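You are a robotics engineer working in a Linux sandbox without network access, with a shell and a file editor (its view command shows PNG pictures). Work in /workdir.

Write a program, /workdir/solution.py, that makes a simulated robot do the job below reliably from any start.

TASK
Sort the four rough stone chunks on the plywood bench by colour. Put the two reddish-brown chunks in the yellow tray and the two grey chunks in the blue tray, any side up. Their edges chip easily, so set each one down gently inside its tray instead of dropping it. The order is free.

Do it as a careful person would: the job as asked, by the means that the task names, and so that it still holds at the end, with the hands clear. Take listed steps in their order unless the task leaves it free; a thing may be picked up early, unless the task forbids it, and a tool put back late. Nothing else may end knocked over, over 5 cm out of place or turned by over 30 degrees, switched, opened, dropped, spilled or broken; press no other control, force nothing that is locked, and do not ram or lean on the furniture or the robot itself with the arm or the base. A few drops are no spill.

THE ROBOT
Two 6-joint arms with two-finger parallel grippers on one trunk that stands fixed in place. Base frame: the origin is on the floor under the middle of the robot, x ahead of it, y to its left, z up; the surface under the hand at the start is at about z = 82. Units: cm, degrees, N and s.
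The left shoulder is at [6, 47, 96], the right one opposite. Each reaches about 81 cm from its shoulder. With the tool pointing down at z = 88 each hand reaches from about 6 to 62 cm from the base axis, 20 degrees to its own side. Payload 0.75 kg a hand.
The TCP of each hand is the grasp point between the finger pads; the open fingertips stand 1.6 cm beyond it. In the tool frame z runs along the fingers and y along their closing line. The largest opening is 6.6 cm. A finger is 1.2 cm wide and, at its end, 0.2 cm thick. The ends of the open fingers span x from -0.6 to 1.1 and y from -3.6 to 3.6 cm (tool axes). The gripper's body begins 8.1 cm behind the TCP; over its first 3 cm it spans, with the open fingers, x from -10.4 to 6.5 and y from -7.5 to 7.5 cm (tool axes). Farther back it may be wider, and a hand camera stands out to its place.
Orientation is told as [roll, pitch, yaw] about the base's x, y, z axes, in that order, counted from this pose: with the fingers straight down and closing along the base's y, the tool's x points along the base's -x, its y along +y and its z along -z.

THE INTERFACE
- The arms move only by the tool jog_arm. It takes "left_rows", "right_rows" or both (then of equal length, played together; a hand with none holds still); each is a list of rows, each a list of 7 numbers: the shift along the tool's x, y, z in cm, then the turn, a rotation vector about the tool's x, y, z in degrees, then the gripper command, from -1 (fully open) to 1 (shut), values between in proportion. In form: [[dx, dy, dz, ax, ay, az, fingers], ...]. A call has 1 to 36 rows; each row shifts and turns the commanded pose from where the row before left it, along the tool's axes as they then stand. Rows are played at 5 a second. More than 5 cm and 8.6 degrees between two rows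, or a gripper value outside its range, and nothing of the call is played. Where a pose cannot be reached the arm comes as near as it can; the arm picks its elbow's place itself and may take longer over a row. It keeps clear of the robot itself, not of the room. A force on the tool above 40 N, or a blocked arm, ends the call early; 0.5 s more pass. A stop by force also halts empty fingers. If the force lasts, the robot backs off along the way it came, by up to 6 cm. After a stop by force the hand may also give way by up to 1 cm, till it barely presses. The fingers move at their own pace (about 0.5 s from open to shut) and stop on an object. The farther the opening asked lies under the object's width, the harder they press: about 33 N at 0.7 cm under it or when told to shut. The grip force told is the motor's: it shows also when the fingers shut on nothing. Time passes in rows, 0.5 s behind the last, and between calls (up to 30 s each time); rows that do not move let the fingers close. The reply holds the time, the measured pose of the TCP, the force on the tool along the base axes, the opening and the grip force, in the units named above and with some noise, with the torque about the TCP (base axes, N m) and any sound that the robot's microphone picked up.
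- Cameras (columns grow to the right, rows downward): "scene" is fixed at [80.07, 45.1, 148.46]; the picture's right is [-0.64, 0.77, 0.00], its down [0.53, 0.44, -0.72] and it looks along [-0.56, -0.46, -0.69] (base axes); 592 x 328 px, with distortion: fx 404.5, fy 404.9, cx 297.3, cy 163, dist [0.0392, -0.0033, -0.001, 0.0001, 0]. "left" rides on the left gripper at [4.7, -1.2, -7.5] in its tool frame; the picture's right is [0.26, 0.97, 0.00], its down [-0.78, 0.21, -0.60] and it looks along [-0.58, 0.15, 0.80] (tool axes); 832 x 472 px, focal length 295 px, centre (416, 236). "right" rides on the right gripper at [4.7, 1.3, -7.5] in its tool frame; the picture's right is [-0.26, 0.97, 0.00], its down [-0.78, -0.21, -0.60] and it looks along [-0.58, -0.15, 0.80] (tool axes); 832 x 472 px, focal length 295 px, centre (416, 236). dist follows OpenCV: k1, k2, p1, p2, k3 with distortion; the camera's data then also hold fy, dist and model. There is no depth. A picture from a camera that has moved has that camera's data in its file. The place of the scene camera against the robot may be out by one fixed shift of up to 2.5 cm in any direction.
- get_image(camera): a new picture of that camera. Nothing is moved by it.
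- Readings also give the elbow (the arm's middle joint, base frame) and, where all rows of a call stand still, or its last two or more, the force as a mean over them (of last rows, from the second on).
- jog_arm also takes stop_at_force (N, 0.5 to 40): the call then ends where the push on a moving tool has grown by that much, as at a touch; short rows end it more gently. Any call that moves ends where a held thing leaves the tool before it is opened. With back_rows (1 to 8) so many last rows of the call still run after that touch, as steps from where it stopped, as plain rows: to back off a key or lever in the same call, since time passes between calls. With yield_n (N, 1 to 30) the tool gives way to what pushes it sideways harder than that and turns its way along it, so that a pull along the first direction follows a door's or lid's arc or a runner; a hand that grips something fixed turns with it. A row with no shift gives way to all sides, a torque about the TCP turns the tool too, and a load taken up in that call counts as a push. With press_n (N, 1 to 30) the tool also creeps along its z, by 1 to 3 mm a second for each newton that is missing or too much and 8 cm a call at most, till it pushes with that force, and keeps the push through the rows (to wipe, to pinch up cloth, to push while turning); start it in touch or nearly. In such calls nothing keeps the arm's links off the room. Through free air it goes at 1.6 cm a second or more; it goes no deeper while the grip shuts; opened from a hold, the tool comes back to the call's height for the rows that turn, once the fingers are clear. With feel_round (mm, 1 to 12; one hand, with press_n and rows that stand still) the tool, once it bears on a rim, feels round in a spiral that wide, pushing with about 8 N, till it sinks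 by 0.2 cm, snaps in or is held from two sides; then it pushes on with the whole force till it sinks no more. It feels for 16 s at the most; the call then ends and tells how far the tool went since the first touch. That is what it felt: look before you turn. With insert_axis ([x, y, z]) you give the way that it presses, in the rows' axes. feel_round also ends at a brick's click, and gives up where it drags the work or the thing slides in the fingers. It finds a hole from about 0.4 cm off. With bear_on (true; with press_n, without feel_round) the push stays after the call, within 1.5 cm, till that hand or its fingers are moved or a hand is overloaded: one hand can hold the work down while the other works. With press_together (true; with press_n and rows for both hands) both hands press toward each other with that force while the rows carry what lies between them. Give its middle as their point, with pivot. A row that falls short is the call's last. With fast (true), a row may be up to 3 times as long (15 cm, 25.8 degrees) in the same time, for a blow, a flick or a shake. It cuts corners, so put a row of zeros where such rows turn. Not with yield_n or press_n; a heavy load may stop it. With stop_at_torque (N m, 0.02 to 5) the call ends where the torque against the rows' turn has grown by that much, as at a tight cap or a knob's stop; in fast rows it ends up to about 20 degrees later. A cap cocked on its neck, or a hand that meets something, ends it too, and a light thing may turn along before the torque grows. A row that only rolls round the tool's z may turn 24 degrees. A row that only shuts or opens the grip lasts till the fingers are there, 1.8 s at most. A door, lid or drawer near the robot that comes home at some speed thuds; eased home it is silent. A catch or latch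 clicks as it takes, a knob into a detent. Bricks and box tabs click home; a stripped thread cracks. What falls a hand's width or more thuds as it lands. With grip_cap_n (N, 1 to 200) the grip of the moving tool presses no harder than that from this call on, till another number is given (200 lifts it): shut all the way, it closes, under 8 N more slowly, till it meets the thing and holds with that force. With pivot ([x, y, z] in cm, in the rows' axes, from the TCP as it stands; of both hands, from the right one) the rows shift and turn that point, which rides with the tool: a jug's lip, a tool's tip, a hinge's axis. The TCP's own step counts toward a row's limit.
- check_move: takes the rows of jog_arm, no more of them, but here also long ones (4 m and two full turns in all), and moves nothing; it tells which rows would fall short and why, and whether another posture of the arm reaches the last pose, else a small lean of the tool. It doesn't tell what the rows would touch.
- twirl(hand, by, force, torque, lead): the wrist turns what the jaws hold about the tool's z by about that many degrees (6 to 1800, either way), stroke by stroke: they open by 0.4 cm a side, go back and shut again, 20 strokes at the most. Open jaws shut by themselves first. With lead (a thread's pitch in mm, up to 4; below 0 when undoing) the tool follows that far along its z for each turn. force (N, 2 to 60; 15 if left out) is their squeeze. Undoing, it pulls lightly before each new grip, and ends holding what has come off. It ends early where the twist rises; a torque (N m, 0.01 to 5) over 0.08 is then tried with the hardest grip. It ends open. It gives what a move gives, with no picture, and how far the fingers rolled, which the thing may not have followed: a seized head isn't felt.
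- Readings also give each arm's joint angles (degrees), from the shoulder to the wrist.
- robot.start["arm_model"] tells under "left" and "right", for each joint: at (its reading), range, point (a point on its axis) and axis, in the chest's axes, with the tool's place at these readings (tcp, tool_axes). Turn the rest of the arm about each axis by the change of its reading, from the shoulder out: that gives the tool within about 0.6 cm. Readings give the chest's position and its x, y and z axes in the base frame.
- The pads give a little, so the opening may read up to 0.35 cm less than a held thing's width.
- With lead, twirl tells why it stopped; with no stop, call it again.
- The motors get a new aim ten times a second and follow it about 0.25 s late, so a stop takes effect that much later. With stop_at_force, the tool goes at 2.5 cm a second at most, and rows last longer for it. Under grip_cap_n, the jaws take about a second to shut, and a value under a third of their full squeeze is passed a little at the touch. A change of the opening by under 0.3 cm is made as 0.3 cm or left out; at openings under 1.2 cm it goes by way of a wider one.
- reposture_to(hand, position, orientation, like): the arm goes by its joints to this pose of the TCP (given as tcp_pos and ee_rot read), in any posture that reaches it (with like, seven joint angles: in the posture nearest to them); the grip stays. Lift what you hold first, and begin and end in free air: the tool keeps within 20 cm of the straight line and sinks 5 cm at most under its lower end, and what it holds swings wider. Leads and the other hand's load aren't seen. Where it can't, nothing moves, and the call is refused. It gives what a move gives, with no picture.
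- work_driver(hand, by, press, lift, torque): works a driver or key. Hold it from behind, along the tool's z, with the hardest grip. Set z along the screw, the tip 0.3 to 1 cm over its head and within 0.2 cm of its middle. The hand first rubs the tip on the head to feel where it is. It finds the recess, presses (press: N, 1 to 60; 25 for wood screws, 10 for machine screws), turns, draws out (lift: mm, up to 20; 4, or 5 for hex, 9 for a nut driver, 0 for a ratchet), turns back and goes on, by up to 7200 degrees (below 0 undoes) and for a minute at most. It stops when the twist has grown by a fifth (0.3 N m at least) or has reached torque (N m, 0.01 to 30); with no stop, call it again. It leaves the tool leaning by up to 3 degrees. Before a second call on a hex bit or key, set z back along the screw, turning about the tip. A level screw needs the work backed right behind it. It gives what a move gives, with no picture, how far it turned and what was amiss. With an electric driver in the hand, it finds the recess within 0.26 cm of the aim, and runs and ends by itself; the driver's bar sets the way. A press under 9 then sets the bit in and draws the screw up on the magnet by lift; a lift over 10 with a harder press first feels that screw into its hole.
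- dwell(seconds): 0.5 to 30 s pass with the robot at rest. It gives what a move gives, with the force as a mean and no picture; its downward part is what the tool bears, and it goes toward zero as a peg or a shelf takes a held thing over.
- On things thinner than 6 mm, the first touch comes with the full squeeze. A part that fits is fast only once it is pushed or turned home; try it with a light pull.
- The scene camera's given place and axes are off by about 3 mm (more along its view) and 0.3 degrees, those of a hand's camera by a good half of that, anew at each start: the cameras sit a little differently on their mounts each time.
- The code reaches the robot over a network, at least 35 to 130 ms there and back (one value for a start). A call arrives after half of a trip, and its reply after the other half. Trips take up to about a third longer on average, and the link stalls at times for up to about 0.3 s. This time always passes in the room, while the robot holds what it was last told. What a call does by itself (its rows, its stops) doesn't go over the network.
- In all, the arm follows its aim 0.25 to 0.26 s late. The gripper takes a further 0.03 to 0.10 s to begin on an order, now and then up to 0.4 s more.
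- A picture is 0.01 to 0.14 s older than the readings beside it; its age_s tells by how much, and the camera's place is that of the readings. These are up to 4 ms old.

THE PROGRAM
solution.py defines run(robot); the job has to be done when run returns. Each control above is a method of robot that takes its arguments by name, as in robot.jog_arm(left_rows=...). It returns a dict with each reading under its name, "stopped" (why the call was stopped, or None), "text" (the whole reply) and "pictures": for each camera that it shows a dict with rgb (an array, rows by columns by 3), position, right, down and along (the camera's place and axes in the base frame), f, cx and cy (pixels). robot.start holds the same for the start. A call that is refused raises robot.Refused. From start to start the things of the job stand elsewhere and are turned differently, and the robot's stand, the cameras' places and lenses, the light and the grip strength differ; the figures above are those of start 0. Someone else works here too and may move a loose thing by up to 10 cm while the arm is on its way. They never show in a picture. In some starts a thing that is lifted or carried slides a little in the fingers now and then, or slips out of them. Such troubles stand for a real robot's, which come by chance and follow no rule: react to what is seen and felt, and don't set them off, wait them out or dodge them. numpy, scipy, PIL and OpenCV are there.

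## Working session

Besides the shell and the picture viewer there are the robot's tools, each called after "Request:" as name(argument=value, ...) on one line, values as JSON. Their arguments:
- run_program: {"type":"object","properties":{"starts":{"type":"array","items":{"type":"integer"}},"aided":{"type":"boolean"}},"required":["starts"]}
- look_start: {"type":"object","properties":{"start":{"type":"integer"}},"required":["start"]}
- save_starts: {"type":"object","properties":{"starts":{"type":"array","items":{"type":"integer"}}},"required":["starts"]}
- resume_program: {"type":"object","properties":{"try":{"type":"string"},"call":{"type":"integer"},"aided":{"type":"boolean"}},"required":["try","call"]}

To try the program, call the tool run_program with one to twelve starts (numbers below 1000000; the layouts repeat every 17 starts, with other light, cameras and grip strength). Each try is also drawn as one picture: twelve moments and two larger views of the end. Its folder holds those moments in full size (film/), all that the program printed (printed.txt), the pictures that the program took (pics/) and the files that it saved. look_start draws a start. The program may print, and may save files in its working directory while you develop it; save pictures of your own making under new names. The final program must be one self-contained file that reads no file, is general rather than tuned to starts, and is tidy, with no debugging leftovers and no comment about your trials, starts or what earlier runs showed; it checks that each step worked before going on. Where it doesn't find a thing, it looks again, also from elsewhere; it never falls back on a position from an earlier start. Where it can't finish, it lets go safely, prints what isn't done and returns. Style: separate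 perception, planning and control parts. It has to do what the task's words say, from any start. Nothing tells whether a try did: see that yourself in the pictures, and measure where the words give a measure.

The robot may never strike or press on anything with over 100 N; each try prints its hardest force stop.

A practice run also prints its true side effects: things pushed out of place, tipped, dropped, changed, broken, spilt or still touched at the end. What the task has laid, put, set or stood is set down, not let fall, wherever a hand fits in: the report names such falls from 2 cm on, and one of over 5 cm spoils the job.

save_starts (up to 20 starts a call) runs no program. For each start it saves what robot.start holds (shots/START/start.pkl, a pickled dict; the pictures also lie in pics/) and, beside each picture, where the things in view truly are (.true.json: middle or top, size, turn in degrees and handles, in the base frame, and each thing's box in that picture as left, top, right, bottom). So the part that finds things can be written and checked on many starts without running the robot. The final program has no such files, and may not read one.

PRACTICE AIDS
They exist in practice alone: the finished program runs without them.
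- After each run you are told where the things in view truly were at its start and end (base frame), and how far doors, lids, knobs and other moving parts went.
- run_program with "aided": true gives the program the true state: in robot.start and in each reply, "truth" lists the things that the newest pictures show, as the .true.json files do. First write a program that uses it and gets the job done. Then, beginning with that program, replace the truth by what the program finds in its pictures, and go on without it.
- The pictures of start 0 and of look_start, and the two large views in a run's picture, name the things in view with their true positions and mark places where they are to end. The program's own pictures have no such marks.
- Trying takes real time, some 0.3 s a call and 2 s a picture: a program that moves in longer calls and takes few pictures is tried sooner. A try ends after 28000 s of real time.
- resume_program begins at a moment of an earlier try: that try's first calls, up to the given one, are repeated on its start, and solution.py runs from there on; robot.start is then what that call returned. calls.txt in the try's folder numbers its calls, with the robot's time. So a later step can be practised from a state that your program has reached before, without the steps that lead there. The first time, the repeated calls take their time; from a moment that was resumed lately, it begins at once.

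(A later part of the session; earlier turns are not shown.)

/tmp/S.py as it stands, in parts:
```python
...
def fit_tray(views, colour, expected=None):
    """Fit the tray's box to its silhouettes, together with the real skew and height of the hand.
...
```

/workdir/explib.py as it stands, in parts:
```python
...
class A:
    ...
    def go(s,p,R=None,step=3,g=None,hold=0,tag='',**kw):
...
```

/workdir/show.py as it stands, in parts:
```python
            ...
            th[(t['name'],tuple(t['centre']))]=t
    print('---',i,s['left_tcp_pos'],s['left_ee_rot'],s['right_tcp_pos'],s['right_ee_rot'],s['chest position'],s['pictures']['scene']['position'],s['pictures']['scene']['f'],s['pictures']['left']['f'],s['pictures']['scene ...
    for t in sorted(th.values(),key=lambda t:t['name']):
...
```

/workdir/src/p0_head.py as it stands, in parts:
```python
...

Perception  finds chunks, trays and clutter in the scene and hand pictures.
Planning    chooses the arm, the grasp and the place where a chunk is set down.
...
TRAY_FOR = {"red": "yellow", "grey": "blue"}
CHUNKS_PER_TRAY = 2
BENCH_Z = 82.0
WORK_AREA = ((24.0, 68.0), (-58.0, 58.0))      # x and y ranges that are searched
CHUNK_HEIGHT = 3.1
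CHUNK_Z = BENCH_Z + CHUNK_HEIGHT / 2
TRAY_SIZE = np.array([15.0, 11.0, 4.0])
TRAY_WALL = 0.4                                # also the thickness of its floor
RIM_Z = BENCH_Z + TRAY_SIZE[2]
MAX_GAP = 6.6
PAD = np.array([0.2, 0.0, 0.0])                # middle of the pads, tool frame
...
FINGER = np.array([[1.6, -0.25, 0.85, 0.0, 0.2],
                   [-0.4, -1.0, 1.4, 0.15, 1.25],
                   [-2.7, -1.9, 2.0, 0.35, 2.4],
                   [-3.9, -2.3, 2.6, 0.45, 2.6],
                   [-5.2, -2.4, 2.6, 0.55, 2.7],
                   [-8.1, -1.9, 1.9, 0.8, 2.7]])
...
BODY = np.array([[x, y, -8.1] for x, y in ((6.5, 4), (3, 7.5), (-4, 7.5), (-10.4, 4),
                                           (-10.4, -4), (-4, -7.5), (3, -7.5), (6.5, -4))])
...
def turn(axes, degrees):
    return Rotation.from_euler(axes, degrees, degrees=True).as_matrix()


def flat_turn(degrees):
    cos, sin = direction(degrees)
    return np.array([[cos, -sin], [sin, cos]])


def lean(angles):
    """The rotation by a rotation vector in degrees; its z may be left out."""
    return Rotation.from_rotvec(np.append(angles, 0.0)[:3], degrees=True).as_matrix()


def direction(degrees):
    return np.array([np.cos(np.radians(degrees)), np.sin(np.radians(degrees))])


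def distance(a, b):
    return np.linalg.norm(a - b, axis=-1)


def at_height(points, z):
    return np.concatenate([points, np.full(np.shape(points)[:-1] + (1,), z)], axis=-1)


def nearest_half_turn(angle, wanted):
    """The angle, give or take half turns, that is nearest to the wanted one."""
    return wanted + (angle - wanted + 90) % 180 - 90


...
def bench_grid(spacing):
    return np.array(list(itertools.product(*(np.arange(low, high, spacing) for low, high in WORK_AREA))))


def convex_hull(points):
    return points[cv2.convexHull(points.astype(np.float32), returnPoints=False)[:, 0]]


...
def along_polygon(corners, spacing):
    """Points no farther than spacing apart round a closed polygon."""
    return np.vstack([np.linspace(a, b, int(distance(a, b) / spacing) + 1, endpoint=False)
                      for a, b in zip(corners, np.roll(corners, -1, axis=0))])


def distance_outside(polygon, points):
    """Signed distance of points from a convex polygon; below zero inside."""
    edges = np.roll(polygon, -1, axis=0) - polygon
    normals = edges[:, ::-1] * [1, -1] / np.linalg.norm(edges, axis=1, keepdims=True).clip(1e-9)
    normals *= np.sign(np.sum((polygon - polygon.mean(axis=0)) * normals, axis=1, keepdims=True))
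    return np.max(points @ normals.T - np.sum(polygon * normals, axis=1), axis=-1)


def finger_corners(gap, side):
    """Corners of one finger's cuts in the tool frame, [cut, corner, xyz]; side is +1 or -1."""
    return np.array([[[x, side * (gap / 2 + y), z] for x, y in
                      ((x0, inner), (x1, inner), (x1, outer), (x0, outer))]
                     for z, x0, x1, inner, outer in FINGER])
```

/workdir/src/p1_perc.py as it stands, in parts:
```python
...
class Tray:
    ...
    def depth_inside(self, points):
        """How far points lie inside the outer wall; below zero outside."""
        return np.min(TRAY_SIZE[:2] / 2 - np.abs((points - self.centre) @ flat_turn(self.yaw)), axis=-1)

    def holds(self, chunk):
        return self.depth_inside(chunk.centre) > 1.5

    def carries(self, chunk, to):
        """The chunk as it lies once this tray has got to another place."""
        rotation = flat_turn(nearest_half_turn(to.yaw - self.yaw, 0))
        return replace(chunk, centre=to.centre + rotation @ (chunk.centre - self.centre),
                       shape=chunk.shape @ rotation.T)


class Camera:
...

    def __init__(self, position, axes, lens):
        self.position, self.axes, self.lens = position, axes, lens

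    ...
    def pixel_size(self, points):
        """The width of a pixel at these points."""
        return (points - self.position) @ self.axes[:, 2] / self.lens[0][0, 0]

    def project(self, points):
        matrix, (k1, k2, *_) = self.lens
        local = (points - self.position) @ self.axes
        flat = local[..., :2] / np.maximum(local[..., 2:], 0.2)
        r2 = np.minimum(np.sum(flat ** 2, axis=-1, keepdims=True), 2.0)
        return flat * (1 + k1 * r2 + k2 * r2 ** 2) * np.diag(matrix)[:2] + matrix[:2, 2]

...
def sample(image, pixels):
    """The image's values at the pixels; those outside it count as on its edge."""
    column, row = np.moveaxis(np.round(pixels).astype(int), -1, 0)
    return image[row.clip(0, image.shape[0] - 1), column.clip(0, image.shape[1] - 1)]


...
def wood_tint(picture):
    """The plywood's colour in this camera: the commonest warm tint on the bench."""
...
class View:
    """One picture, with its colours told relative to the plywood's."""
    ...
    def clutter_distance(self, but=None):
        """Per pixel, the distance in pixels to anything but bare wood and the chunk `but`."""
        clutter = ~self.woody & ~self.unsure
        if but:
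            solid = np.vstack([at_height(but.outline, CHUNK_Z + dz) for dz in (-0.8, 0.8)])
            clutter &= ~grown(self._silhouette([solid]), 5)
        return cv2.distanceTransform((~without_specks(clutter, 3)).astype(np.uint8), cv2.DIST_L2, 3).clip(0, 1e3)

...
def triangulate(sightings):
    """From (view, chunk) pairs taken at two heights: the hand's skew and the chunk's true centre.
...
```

```bash
cd /workdir && sed -i 's/WORK_AREA = ((24.0, 68.0)/WORK_AREA = ((24.0, 66.0)/' src/p0_head.py && cat > src/p3_plan.py <<'EOF'
# ========================================================================= planning

FINGERS_DOWN = np.diag([-1.0, 1.0, -1.0])
MAX_TRAY_PITCH = 24.0        # a hand that leans more does not fit into a tray
MAX_PITCH = 45.0
RELEASE_OPENING = 1.1


@dataclass(frozen=True)
class Pose:
    position: np.ndarray     # of the TCP
    yaw: float               # the heading in which the hand's camera looks
    tilt: np.ndarray         # rotation vector about the base's x and y, from fingers down

    @classmethod
    def of(cls, position, yaw, pitch=0.0, roll=0.0):
        """Pitch leans the fingers forward along the heading; roll raises one above the other."""
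        return cls(np.array(position, float), yaw, flat_turn(yaw) @ [roll, -pitch])

    @property
    def axes(self):
        return lean(self.tilt) @ turn("z", self.yaw) @ FINGERS_DOWN

    def shifted(self, shift):
        return replace(self, position=self.position + shift)

    def towards(self, other, share):
        return Pose(*(a + share * (b - a) for a, b in zip(vars(self).values(), vars(other).values())))

    def hand_points(self, gap):
        """Points on the fingers and under the body of a hand in this pose."""
        heights = np.arange(FINGER[0, 0], FINGER[-1, 0], -0.8)
        points = [along_polygon(BODY * [k, k, 1], 1.5) for k in (1.0, 0.7)]
        for side in (1, -1):
            corners = finger_corners(gap, side).reshape(len(FINGER), -1)
            cuts = np.array([np.interp(-heights, -FINGER[:, 0], column) for column in corners.T]).T
            points += [along_polygon(cut.reshape(4, 3), 1.5) for cut in cuts]
        return self.position + np.vstack(points) @ self.axes.T


class Reach:
    """What one arm can reach: its wrist has to stay in a sphere round its shoulder."""

    def __init__(self, model, chest):
        shoulder, elbow, wrist = (chest + model["point"][joint] for joint in (1, 3, 5))
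        self.shoulder = shoulder
        self.radius = distance(shoulder, elbow) + distance(elbow, wrist) - 1.4
        self.hand_length = distance(wrist, chest + model["tcp"])

    def heading(self, point):
        return np.degrees(np.arctan2(*(point[:2] - self.shoulder[:2])[::-1]))

    def covers(self, pose):
        return distance(pose.position - self.hand_length * pose.axes[:, 2], self.shoulder) <= self.radius

    def leaned(self, pose, degrees):
        """The pose with the fingers leaning that much more away from the shoulder."""
        return replace(pose, tilt=pose.tilt + degrees * direction(self.heading(pose.position) - 90))

    def lean_needed(self, pose):
        return next((degrees for degrees in range(60) if self.covers(self.leaned(pose, degrees))), 60)

    def pitch_needed(self, point):
        """For a grasp on the bench at this x, y."""
        return self.lean_needed(Pose.of(at_height(point, CHUNK_Z), 0.0))


def viewpoint(reach, camera_offset, target, attitude, height, slope):
    """The pose at this height from which the hand's camera sees the target between the fingers.

    slope is how far the line of sight runs forward for each cm along the fingers.
    """
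    pose = replace(attitude, position=target)
    for _ in range(30):
        axes = pose.axes
        camera, sight = axes @ (camera_offset * [1, 0, 1]), axes @ [-slope, 0, 1]
        along = (target[2] - camera[2] - height) / sight[2]
        pose = replace(pose, position=target - camera - along * sight)
        if reach.covers(pose):
            break
        pose = reach.leaned(pose, 2)
    return pose


def clearance(points, trays, chunks):
    """For each point, the sideways distance to the nearest tray wall or chunk that is as high."""
    flat, z = points[..., :2], points[..., 2]
    room = np.full(z.shape, 9.0)
    for tray in trays:
        to_wall = np.abs(tray.depth_inside(flat) - TRAY_WALL / 2) - TRAY_WALL / 2
        room = np.minimum(room, np.hypot(to_wall, np.maximum(z - RIM_Z + 0.6, 0)) - 0.1)
    for chunk in chunks:
        over = np.maximum(z - BENCH_Z - CHUNK_HEIGHT, 0)
        room = np.minimum(room, np.maximum(distance_outside(chunk.outline, flat), over - 0.5))
    return room


def crowding(room, weights=1.0):
    """A cost that grows as points get nearer than a safe margin to something."""
    closeness = weights * np.clip(1 - room / 1.3, 0, 1.5)
    return 3 * closeness.max() + 30 * closeness.mean()


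def seen_crowding(points, view, clutter):
    """As crowding, for whatever the picture shows; low things are likelier than tall ones."""
    camera = view.camera()
    pixels = camera.project(points)
    room = np.where(sample(view.unsure, pixels), 1.2, sample(clutter, pixels) * camera.pixel_size(points))
    return crowding(room, np.interp(points[:, 2] - BENCH_Z, [2.0, 4.5, 7.0, 12.0], [1.0, 0.5, 0.2, 0.0]))


@dataclass
class Grasp:
    yaw: float
    pitch: float
    roll: float
    width: float             # of the chunk between the pads
    opening: float
    shape: np.ndarray        # the chunk's outline with x along the hand's heading

    def pose(self, centre, yaw=None, floor=BENCH_Z):
        """The hand's pose round the chunk, its fingertips on the floor."""
        pose = Pose.of(at_height(centre, floor + CHUNK_HEIGHT / 2), self.yaw if yaw is None else yaw,
                       self.pitch, self.roll)
        axes = pose.axes
        pose = pose.shifted(-axes @ PAD)
        tips = pose.position + np.vstack([finger_corners(self.opening, side)[0] for side in (1, -1)]) @ axes.T
        return pose.shifted(axes[:, 2] * (floor - tips[:, 2].min()) / axes[2, 2])


def jaw_fit(shape):
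    """For jaws that close along y: the outline's width there, and how slanted it meets them."""
    edge = along_polygon(shape, 0.1)
    back, front = (edge[np.abs(edge[:, 0] - x) < 0.3, 1] for x in (-0.7, 0.7))
    width = max(back.max(), front.max()) - min(back.min(), front.min())
    return width, (abs(back.max() - front.max()) + abs(back.min() - front.min())) / 1.4


def plan_grasp(reach, chunk, max_pitch, view, trays, others):
    """The grasp with the best mix of narrow, square, upright and clear; None if out of reach."""
    clutter = None if any(tray.holds(chunk) for tray in trays) else view.clutter_distance(but=chunk)
    leans = sorted(itertools.product(np.arange(0, max_pitch + 1, 3), (0, -4, 4, -8, 8)),
                   key=lambda option: option[0] + 3 * abs(option[1]))
    options = []
    for swing in range(-120, 121, 6):
        yaw = reach.heading(chunk.centre) + swing
        centre = at_height(chunk.centre, CHUNK_Z + 0.5)
        pitch, roll = next((option for option in leans if reach.covers(Pose.of(centre, yaw, *option))), (None, None))
        if pitch is None:
            continue
        shape = chunk.shape @ flat_turn(yaw)
        width, slant = jaw_fit(shape)
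        for spare in (2.3, 1.5):
            grasp = Grasp(yaw, pitch, roll, width, min(width + spare, MAX_GAP), shape)
            points = grasp.pose(chunk.centre).hand_points(grasp.opening)
            cost = width + 1.5 * slant + (pitch + 3 * abs(roll)) / 14 + abs(swing) / 250
            cost += 1.2 * (2.3 - (grasp.opening - width)) + crowding(clearance(points, trays, others))
            cost += 0 if clutter is None else seen_crowding(points, view, clutter)
            options.append((cost, grasp))
    return min(options, key=lambda option: option[0])[1] if options else None


def tray_heading(reach, tray):
    """The heading along the tray's long side that points away from the shoulder."""
    return nearest_half_turn(tray.yaw, reach.heading(tray.centre))


def plan_set_down(reach, tray, grasp, gap, others, last):
    """The place and heading in the tray with the most room; None if there is too little.

    Unless it is the last chunk for this tray, the tray's near end is left free.
    """
    heading = tray_heading(reach, tray)
    along = np.arange(-4.4 if last or others else 3.2, 4.5, 0.2)
    spots = tray.centre + np.array(list(itertools.product(along, np.arange(-2, 2.1, 0.25)))) @ flat_turn(heading).T
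    best = (-0.2, None)
    for swing in range(-90, 91, 10):
        pose = grasp.pose(np.zeros(2), heading + swing, BENCH_Z + TRAY_WALL)
        hand = pose.hand_points(gap + RELEASE_OPENING / 2)
        load = at_height(along_polygon(grasp.shape, 0.6) @ flat_turn(pose.yaw).T, CHUNK_Z)
        points = np.vstack([load, hand[hand[:, 2] < RIM_Z + 1]]) + at_height(spots, 0)[:, None]
        room = clearance(points, [tray], others)
        room = np.minimum(room, np.where(points[..., 2] < RIM_Z - 1, tray.depth_inside(points[..., :2]), 9))
        merit = -np.log(np.exp(-6 * room).sum(axis=1)) / 6 + 0.4
        spot = spots[np.argmax(merit)]
        merit = merit.max() - abs(swing) / 300 - reach.lean_needed(pose.shifted(at_height(spot, 0))) / 25
        if merit > best[0]:
            best = (merit, (spot, pose.yaw))
    return best[1]


def plan_stopover(carrier, owner, chunk, grasp, trays, others, bench, view=None):
    """A free place on the bench that one arm can bring the chunk to and the other take it from."""
    clutter = view and view.clutter_distance(but=chunk)
    ring = direction(np.arange(0, 360, 20)).T
    patch = np.vstack([at_height(radius * ring, CHUNK_Z) for radius in (1, 2.5, 4, 5.5)])
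    options = []
    for spot in bench_grid(1.5):
        if distance_outside(bench, spot) > -1.5 or distance(spot, chunk.centre) > 35:
            continue
        pitch = owner.pitch_needed(spot)
        if pitch > MAX_TRAY_PITCH - 8 or any(tray.depth_inside(spot) > -3 for tray in trays):
            continue
        yaw = grasp.yaw + carrier.heading(spot) - carrier.heading(chunk.centre)
        pose = grasp.pose(spot, yaw)
        points = np.vstack([patch + at_height(spot, 0), pose.hand_points(grasp.opening)])
        cost = pitch / 14 + carrier.lean_needed(pose) / 5 + distance(spot, chunk.centre) / 40
        cost += crowding(clearance(points, trays, others)) + (seen_crowding(points, view, clutter) if view else 0)
        options.append((cost, (spot, yaw)))
    return min(options, key=lambda option: option[0])[1] if options else None


EOF
cat > src/p4_ctrl.py <<'EOF'
# ========================================================================== control

TRAVEL_Z = 93.5              # hand and load pass over everything near the chunks
GRIP_FORCE = 30
TOUCH_FORCE = 6
MAX_ROUNDS = 40
MAX_SEARCHES = 5
MAX_FAILURES = 4             # at one place on the bench


class Trouble(Exception):
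    """A step did not work as planned."""


class Arm:
    """One arm with its gripper and camera."""

    def __init__(self, robot, side):
        self.robot, self.side, self.reading = robot, side, robot.start
        self.reach = Reach(robot.start["arm_model"][side], np.array(robot.start["chest position"]))
        picture = robot.start["pictures"][side]
        self.tint = wood_tint(picture)
        self.aim = self.measured                 # the commanded pose
        self.camera_offset = (np.array(picture["position"]) - self.aim.position) @ self.aim.axes
        self.opening = MAX_GAP                   # the commanded gap

    @property
    def measured(self):
        position = np.array(self.reading[f"{self.side}_tcp_pos"])
        rotation = turn("xyz", self.reading[f"{self.side}_ee_rot"])
        yaw = np.degrees(np.arctan2(rotation[1, 0] - rotation[0, 1], rotation[0, 0] + rotation[1, 1]))
        heading = self.reach.heading(position)
        tilt = Rotation.from_matrix(rotation @ turn("z", -yaw)).as_rotvec(degrees=True)[:2]
        return Pose(position, heading + (yaw - heading + 180) % 360 - 180, tilt)

    @property
    def gap(self):
        return self.reading[f"{self.side}_finger_gap"]

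    @property
    def holding(self):
        return self.opening == 0 and self.gap > 1.8

    def look(self):
        picture = self.robot.get_image(camera=self.side)["pictures"][self.side]
        pose = self.measured
        return View(picture, self.tint, (pose.position, pose.axes, self.gap, self.holding))

    def viewpoint(self, target, attitude, height, slope):
        return viewpoint(self.reach, self.camera_offset, target, attitude, height, slope)

    def _jog(self, poses, **options):
        """Go through the poses, one row each; returns why the call was stopped, if it was."""
        rows = []
        for before, after in zip([self.aim] + poses, poses):
            twist = Rotation.from_matrix(before.axes.T @ after.axes).as_rotvec(degrees=True)
            row = np.r_[(after.position - before.position) @ before.axes, twist, 1 - 2 * self.opening / MAX_GAP]
            rows.append(row.tolist())
        self.reading = self.robot.jog_arm(**{f"{self.side}_rows": rows}, **options)
        self.aim = self.measured if self.reading["stopped"] else poses[-1]
        return self.reading["stopped"]

    def move(self, pose, step=3.0):
        """Go straight to the pose, leaning the hand as far as it takes to reach it."""
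        held, start = self.holding, self.aim
        pose = self.reach.leaned(pose, self.reach.lean_needed(pose))
        turning = abs(pose.yaw - start.yaw) + distance(pose.tilt, start.tilt)
        count = int(max(distance(pose.position, start.position) / step, turning / 8)) + 1
        path = [start.towards(pose, k / count) for k in range(1, count + 1)] + [pose]
        for first in range(0, len(path), 36):
            stopped = self._jog(path[first:first + 36])
            if held and not self.holding:
                raise Trouble("the chunk slipped out of the fingers")
            if stopped:
                raise Trouble(f"the {self.side} arm was stopped: {stopped}")

    def rise(self, height=TRAVEL_Z):
        if self.aim.position[2] < height - 0.6:
            self.move(replace(self.aim, position=at_height(self.aim.position[:2], height)), step=2.0)

    def travel(self, pose):
        self.rise()
        self.move(pose)

    def park(self):
        position = self.reach.shoulder * [1, 0.9, 1] + [24, 0, 10]
        if distance(self.aim.position, position) > 1:
            self.travel(Pose.of(position, 0.0))

    def set_gap(self, opening):
        self.opening = float(np.clip(opening, 0, MAX_GAP))
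        self._jog([self.aim] * 2, grip_cap_n=GRIP_FORCE)

    def settle_over(self, pose, way):
        """Bring the TCP onto the line along which it will go to the pose, as the readings tell."""
        for attempt in range(4):
            position = self.measured.position
            error = pose.position - position - way * (pose.position[2] - position[2]) / way[2]
            if attempt and np.linalg.norm(error) < 0.25:
                return
            self.move(replace(pose, position=self.aim.position + error), step=1.5)

    def feel_down(self, way, expected_z):
        """Creep along the way until something is touched; returns the height of the TCP there."""
        height = np.inf
        for _ in range(5):
            start, held = self.aim, self.holding
            top = start.position[2]
            levels = np.r_[np.arange(top - 0.5, expected_z + 1.0, -0.5),
                           np.arange(min(top - 0.25, expected_z + 1.0), expected_z - 2.5, -0.25)]
            if not len(levels):
                break
            path = [start.shifted(way * (z - top) / way[2]) for z in levels[-36:]]
            stopped = self._jog(path, stop_at_force=TOUCH_FORCE)
            if held and not self.holding:
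                raise Trouble("the chunk slipped out of the fingers")
            before, height = height, self.measured.position[2]
            if not stopped or "row's line" in stopped:
                self.aim = start.shifted(way * (height - top) / way[2]) if stopped else path[-1]
            # Friction in the joints can feign a touch; a real one lets the hand get no farther.
            if not stopped or height < expected_z + 0.6 or before - height < 0.4:
                break
        if height < expected_z - 1.6:
            raise Trouble("nothing was felt where the bench should be")
        return height

    def let_go(self):
        """Open a little where the chunk lies, and fully once the fingers are above it."""
        self.set_gap(self.gap + RELEASE_OPENING)
        self.move(self.aim.shifted([0, 0, 5.5]), step=1.0)
        self.opening = MAX_GAP


class Sorter:
    """Keeps track of where things are, and moves the chunks one by one."""

    def __init__(self, robot):
        self.robot = robot
        self.arms = [Arm(robot, side) for side in ("left", "right")]
        self.scene_tint = wood_tint(robot.start["pictures"]["scene"])
        self.trays = {}          # by the colour of the chunks that belong in them
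        self.settled = {colour: [] for colour in TRAY_FOR}       # chunks set down in their tray
        self.loose = []          # chunks thought to lie anywhere else
        self.checked = set()     # trays looked into since a hand last moved a chunk
        self.on_bench = []       # points known to be over the bench
        self.mirages = []        # places where a close look found no chunk
        self.failures = []       # places where a chunk could not be taken

    # ---- what is known

    def missing(self, colour):
        return CHUNKS_PER_TRAY - len(self.settled[colour])

    def others_than(self, chunk):
        known = self.loose + [other for chunks in self.settled.values() for other in chunks]
        return [other for other in known if distance(other.centre, chunk.centre) > 3]

    def is_settled(self, chunk):
        return any(distance(chunk.centre, other.centre) < 3.2 for other in self.settled[chunk.colour])

    def forget(self, chunk, radius=4.5):
        self.loose = [other for other in self.loose
                      if other.colour != chunk.colour or distance(other.centre, chunk.centre) > radius]

    def remember(self, chunks):
        for chunk in chunks:
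            self.forget(chunk)
        self.loose += [chunk for chunk in chunks if not self.is_settled(chunk)]

    def remember_tray(self, colour, tray):
        if colour in self.trays:
            self.settled[colour] = [self.trays[colour].carries(chunk, tray) for chunk in self.settled[colour]]
        self.trays[colour] = tray

    def next_chunk(self):
        """The loose chunk that is easiest to bring to its tray."""
        def effort(chunk):
            failures = sum(distance(chunk.centre, place) < 4 for place in self.failures)
            pitch = self.arm_at(self.trays[chunk.colour].centre).reach.pitch_needed(chunk.centre)
            in_a_tray = any(tray.holds(chunk) for tray in self.trays.values())
            return failures, not in_a_tray, pitch // 6, chunk.colour

        wanted = [chunk for chunk in self.loose if chunk.colour in self.trays and self.missing(chunk.colour) > 0]
        return min((chunk for chunk in wanted if effort(chunk)[0] < MAX_FAILURES), key=effort, default=None)

    def arm_at(self, point):
        return min(self.arms, key=lambda arm: distance(arm.reach.shoulder[:2], point))

    def use(self, arm):
        for other in self.arms:
            if other is not arm:
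                other.park()
        return arm

    # ---- looking

    def scene_view(self):
        return View(self.robot.get_image(camera="scene")["pictures"]["scene"], self.scene_tint)

    def survey(self):
        """Take rough places of trays and chunks from the scene camera."""
        self.use(None)
        view = self.scene_view()
        chunks = [chunk for chunk in view.chunks() if all(distance(chunk.centre, place) > 3 for place in self.mirages)]
        for colour, tray_colour in TRAY_FOR.items():
            fit = fit_tray([view], tray_colour)
            if fit:
                chunks = [chunk for chunk in chunks if fit.tray.depth_inside(chunk.centre) < 0]
                self.remember_tray(colour, fit.tray)
        self.checked.clear()
        for colour in TRAY_FOR:
            self.remember([chunk for chunk in chunks if chunk.colour == colour][:CHUNKS_PER_TRAY])

    def sweep(self):
        """Look over the bench with the hands until there is something to do."""
        for x, y in itertools.product((42, 54, 33), (8, -8, 24, -24, 42, -42)):
            if self.next_chunk():
                return
            target = np.array([x, y, CHUNK_Z])
            arm = self.use(self.arm_at(target[:2]))
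            arm.travel(arm.viewpoint(target, Pose.of(target, 0.0), height=104, slope=0.35))
            view = arm.look()
            for colour in [colour for colour in TRAY_FOR if colour not in self.trays]:
                fit = fit_tray([view], TRAY_FOR[colour])
                if fit:
                    self.remember_tray(colour, fit.tray)
            self.remember([chunk for chunk in view.chunks() if distance(chunk.centre, target[:2]) < 22
                           and all(tray.depth_inside(chunk.centre) < 0 for tray in self.trays.values())])

    def inspect_tray(self, colour):
        """Look into a tray with an empty hand: where it stands and what lies in it."""
        for _ in range(3):
            tray = self.trays[colour]
            arm = self.use(self.arm_at(tray.centre))
            target = at_height(tray.centre, RIM_Z)
            arm.travel(arm.viewpoint(target, Pose.of(target, tray_heading(arm.reach, tray)), height=100, slope=0.42))
            view = arm.look()
            fit = fit_tray([view], tray.colour, tray)
            if fit is None:
                del self.trays[colour]
                raise Trouble(f"the {tray.colour} tray is not where it was")
            self.remember_tray(colour, fit.tray)
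            if distance(fit.tray.centre, tray.centre) < 3 and abs(nearest_half_turn(fit.tray.yaw - tray.yaw, 0)) < 20:
                break
        chunks = view.chunks(fit.camera)
        inside = [chunk for chunk in chunks if fit.tray.holds(chunk)]
        self.settled[colour] = [chunk for chunk in inside if chunk.colour == colour and self.is_settled(chunk)]
        self.loose = [chunk for chunk in self.loose if not fit.tray.holds(chunk)]
        self.remember([chunk for chunk in chunks if fit.tray.depth_inside(chunk.centre) > -6])
        self.on_bench += list(fit.tray.corners())
        self.checked.add(colour)

    def sight(self, arm, expected, radius):
        """Take a picture; returns it with the loose chunk of that colour nearest to the expected one."""
        view = arm.look()
        chunks = view.chunks()
        near = [chunk for chunk in chunks if chunk.colour == expected.colour and not self.is_settled(chunk)
                and distance(chunk.centre, expected.centre) < radius]
        chunk = min(near, key=lambda chunk: distance(chunk.centre, expected.centre), default=None)
        self.forget(expected, 1.0)
        self.remember([other for other in chunks if other is chunk or other.whole and other.score > 0.1
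                       and distance(other.centre, expected.centre) < 14])
        return view, chunk

    def find_chunk(self, arm, chunk):
        """Look at a chunk from above and behind, so that what stands round it shows too."""
        for _ in range(3):
            target = at_height(chunk.centre, CHUNK_Z)
            arm.travel(arm.viewpoint(target, Pose.of(target, arm.reach.heading(target)), height=98, slope=0.42))
            view, chunk = self.sight(arm, chunk, 12)
            if chunk is None:
                self.mirages.append(target[:2])
                raise Trouble("no chunk lies where one was expected")
            if chunk.whole and distance(chunk.centre, target[:2]) < 4.5:
                break
        self.on_bench.append(chunk.centre)
        return view, chunk

    # ---- taking

    def line_up(self, arm, chunk, grasp, floor):
        """Close in on the chunk along the fingers' line; returns the pose to grasp it in."""
        sightings = []
        for height, slope in ((96.0, 0.26), (88.8, 0.37)):
            pose = grasp.pose(chunk.centre, floor=floor)
            arm.move(arm.viewpoint(at_height(chunk.centre, CHUNK_Z), pose, height + floor - BENCH_Z, slope))
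            view, chunk = self.sight(arm, chunk, 3.0)
            if chunk is None:
                raise Trouble("the chunk is no longer where it was")
            sightings.append((view, chunk))
        found = triangulate(sightings)
        if found is None:
            raise Trouble("the chunk has moved between two looks")
        skew, centre = found
        pose = grasp.pose(centre, floor=floor)
        way = pose.axes[:, 2]
        pose = replace(pose, tilt=pose.tilt - skew)
        arm.opening = grasp.opening
        arm.settle_over(pose, way)
        return pose, way, replace(chunk, centre=centre)

    def pick(self, arm, chunk, grasp):
        """Grasp and lift the chunk; returns the TCP's height over the floor that it lay on."""
        floor = BENCH_Z + TRAY_WALL * any(tray.holds(chunk) for tray in self.trays.values())
        pose, way, chunk = self.line_up(arm, chunk, grasp, floor)
        self.checked.clear()
        height = arm.feel_down(way, pose.position[2])
        if height > pose.position[2] + 1.2:
            raise Trouble("a finger came down on something")
        if self.sight(arm, chunk, 1.6)[1] is None:
            raise Trouble("the chunk is not between the fingers")
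        arm.aim = arm.aim.shifted([0, 0, 0.0])
        arm.set_gap(0)
        if not arm.holding or arm.gap < grasp.width - 1.5:
            arm.set_gap(grasp.opening)
            raise Trouble("the fingers did not close on the chunk")
        self.forget(chunk, 3.0)
        return height - floor

    # ---- setting down

    def lower(self, arm, pose, height):
        """Lower the held chunk until it rests, with the TCP at about this height, and let it go."""
        down = np.array([0.0, 0.0, -1.0])
        arm.settle_over(pose, down)
        if arm.feel_down(down, height) > height + 1.6:
            raise Trouble("the chunk came down on something")
        arm.let_go()

    def find_tray(self, arm, colour, grasp):
        """With a chunk in the hand, only the tray's near end shows: see it from two heights."""
        for attempt in range(5):
            views = []
            for height in (96.5, 91.0):
                tray = self.trays[colour]
                heading = tray_heading(arm.reach, tray)
                end = at_height(tray.centre - TRAY_SIZE[0] / 2 * direction(heading), RIM_Z)
                pose = arm.viewpoint(end, grasp.pose(tray.centre, heading), height, slope=0.09)
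                (arm.move if views else arm.travel)(pose)
                views.append(arm.look())
                fit = fit_tray(views, tray.colour, tray)
                if fit is None or fit.doubt > 2.5:
                    self.relocate_tray(arm, colour, fit)
                    break
                self.remember_tray(colour, fit.tray)
                if distance(fit.tray.centre, tray.centre) > 2.5:
                    break
            else:
                return views, fit
        raise Trouble(f"the {TRAY_FOR[colour]} tray was not found")

    def relocate_tray(self, arm, colour, fit):
        """The tray's end did not show: get its place anew, from the scene camera if it can tell."""
        tray = self.trays[colour]
        arm.rise(104)
        fit = fit_tray([self.scene_view()], tray.colour, tray) or fit_tray([arm.look()], tray.colour, tray) or fit
        if fit:
            self.remember_tray(colour, fit.tray)

    def put_in_tray(self, arm, chunk, grasp, grip_height):
        views, fit = self.find_tray(arm, chunk.colour, grasp)
        for _ in range(3):
            others = [other for other in self.loose + self.settled[chunk.colour]
                      if fit.tray.depth_inside(other.centre) > -2]
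            plan = plan_set_down(arm.reach, fit.tray, grasp, arm.gap, others, self.missing(chunk.colour) == 1)
            if plan is None:
                self.loose += self.settled[chunk.colour]
                self.settled[chunk.colour] = []
                raise Trouble("there is no room in the tray")
            spot, yaw = plan
            pose = grasp.pose(spot, yaw)
            pose = replace(pose, tilt=pose.tilt - fit.skew[:2])
            if distance(pose.position[:2], arm.measured.position[:2]) < 1.5:
                break
            arm.move(replace(pose, position=at_height(pose.position[:2], 91.0)))
            views.append(arm.look())
            fit = fit_tray(views, fit.tray.colour, fit.tray)
            if fit is None:
                raise Trouble("the tray has moved")
            self.remember_tray(chunk.colour, fit.tray)
        self.lower(arm, pose, BENCH_Z + TRAY_WALL + grip_height)
        self.settled[chunk.colour].append(replace(chunk, centre=spot, shape=grasp.shape @ flat_turn(yaw).T))

    def put_on_bench(self, arm, chunk, grasp, grip_height, spot, yaw):
        pose = grasp.pose(spot, yaw)
        arm.travel(replace(pose, position=at_height(pose.position[:2], TRAVEL_Z)))
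        arm.move(replace(pose, position=at_height(pose.position[:2], 90.0)))
        self.lower(arm, pose, BENCH_Z + grip_height)
        self.remember([replace(chunk, centre=spot)])

    def find_stopover(self, arm, owner, chunk, grasp):
        """Choose a free place on the bench, look at it, and choose again by what is seen."""
        facts = (arm.reach, owner.reach, chunk, grasp, list(self.trays.values()), self.others_than(chunk),
                 convex_hull(np.array(self.on_bench)))
        plan = plan_stopover(*facts)
        if plan is None:
            raise Trouble("no place on the bench lies within reach of both hands")
        target = at_height(plan[0], CHUNK_Z)
        arm.travel(arm.viewpoint(target, Pose.of(target, arm.reach.heading(target)), height=102, slope=0.35))
        return plan_stopover(*facts, view=arm.look())

    # ---- the job

    def move_chunk(self, chunk):
        """Bring a chunk into its tray, or, if it is too far for that, nearer to the tray's arm."""
        owner = self.arm_at(self.trays[chunk.colour].centre)
        direct = owner.reach.pitch_needed(chunk.centre) <= MAX_TRAY_PITCH - 3
        arm = self.use(owner if direct else self.arm_at(chunk.centre))
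        view, chunk = self.find_chunk(arm, chunk)
        direct = arm is owner and owner.reach.pitch_needed(chunk.centre) <= MAX_TRAY_PITCH - 3
        if not direct and arm is not self.arm_at(chunk.centre):
            return
        grasp = plan_grasp(arm.reach, chunk, MAX_TRAY_PITCH if direct else MAX_PITCH, view,
                           list(self.trays.values()), self.others_than(chunk))
        self.failures.append(chunk.centre)
        if grasp is None:
            raise Trouble("the chunk is out of reach")
        stopover = None if direct else self.find_stopover(arm, owner, chunk, grasp)
        grip_height = self.pick(arm, chunk, grasp)
        self.failures.pop()
        for attempt in range(4):
            try:
                if attempt >= 2:
                    self.put_on_bench(arm, chunk, grasp, grip_height, chunk.centre, grasp.yaw)
                elif direct:
                    self.put_in_tray(arm, chunk, grasp, grip_height)
                else:
                    self.put_on_bench(arm, chunk, grasp, grip_height, *stopover)
                break
            except Trouble as trouble:
                print(f"{chunk.colour} chunk: {trouble}")
                if not arm.holding:
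                    self.remember([replace(chunk, centre=arm.measured.position[:2])])
                    arm.opening = MAX_GAP
                    return
        if direct:
            self.inspect_tray(chunk.colour)

    def sort(self):
        searches = 0
        self.survey()
        for _ in range(MAX_ROUNDS):
            try:
                unseen = [colour for colour in self.trays if not self.on_bench or colour not in self.seen]
                chunk = self.next_chunk()
                unchecked = [colour for colour in self.trays if colour not in self.checked]
                if chunk:
                    self.move_chunk(chunk)
                elif unchecked:
                    self.inspect_tray(unchecked[0])
                elif self.done() or searches == MAX_SEARCHES:
                    return
                else:
                    searches += 1
                    self.survey()
                    self.sweep()
            except Trouble as trouble:
                print(trouble)
EOF
```

```text
(no output)
```

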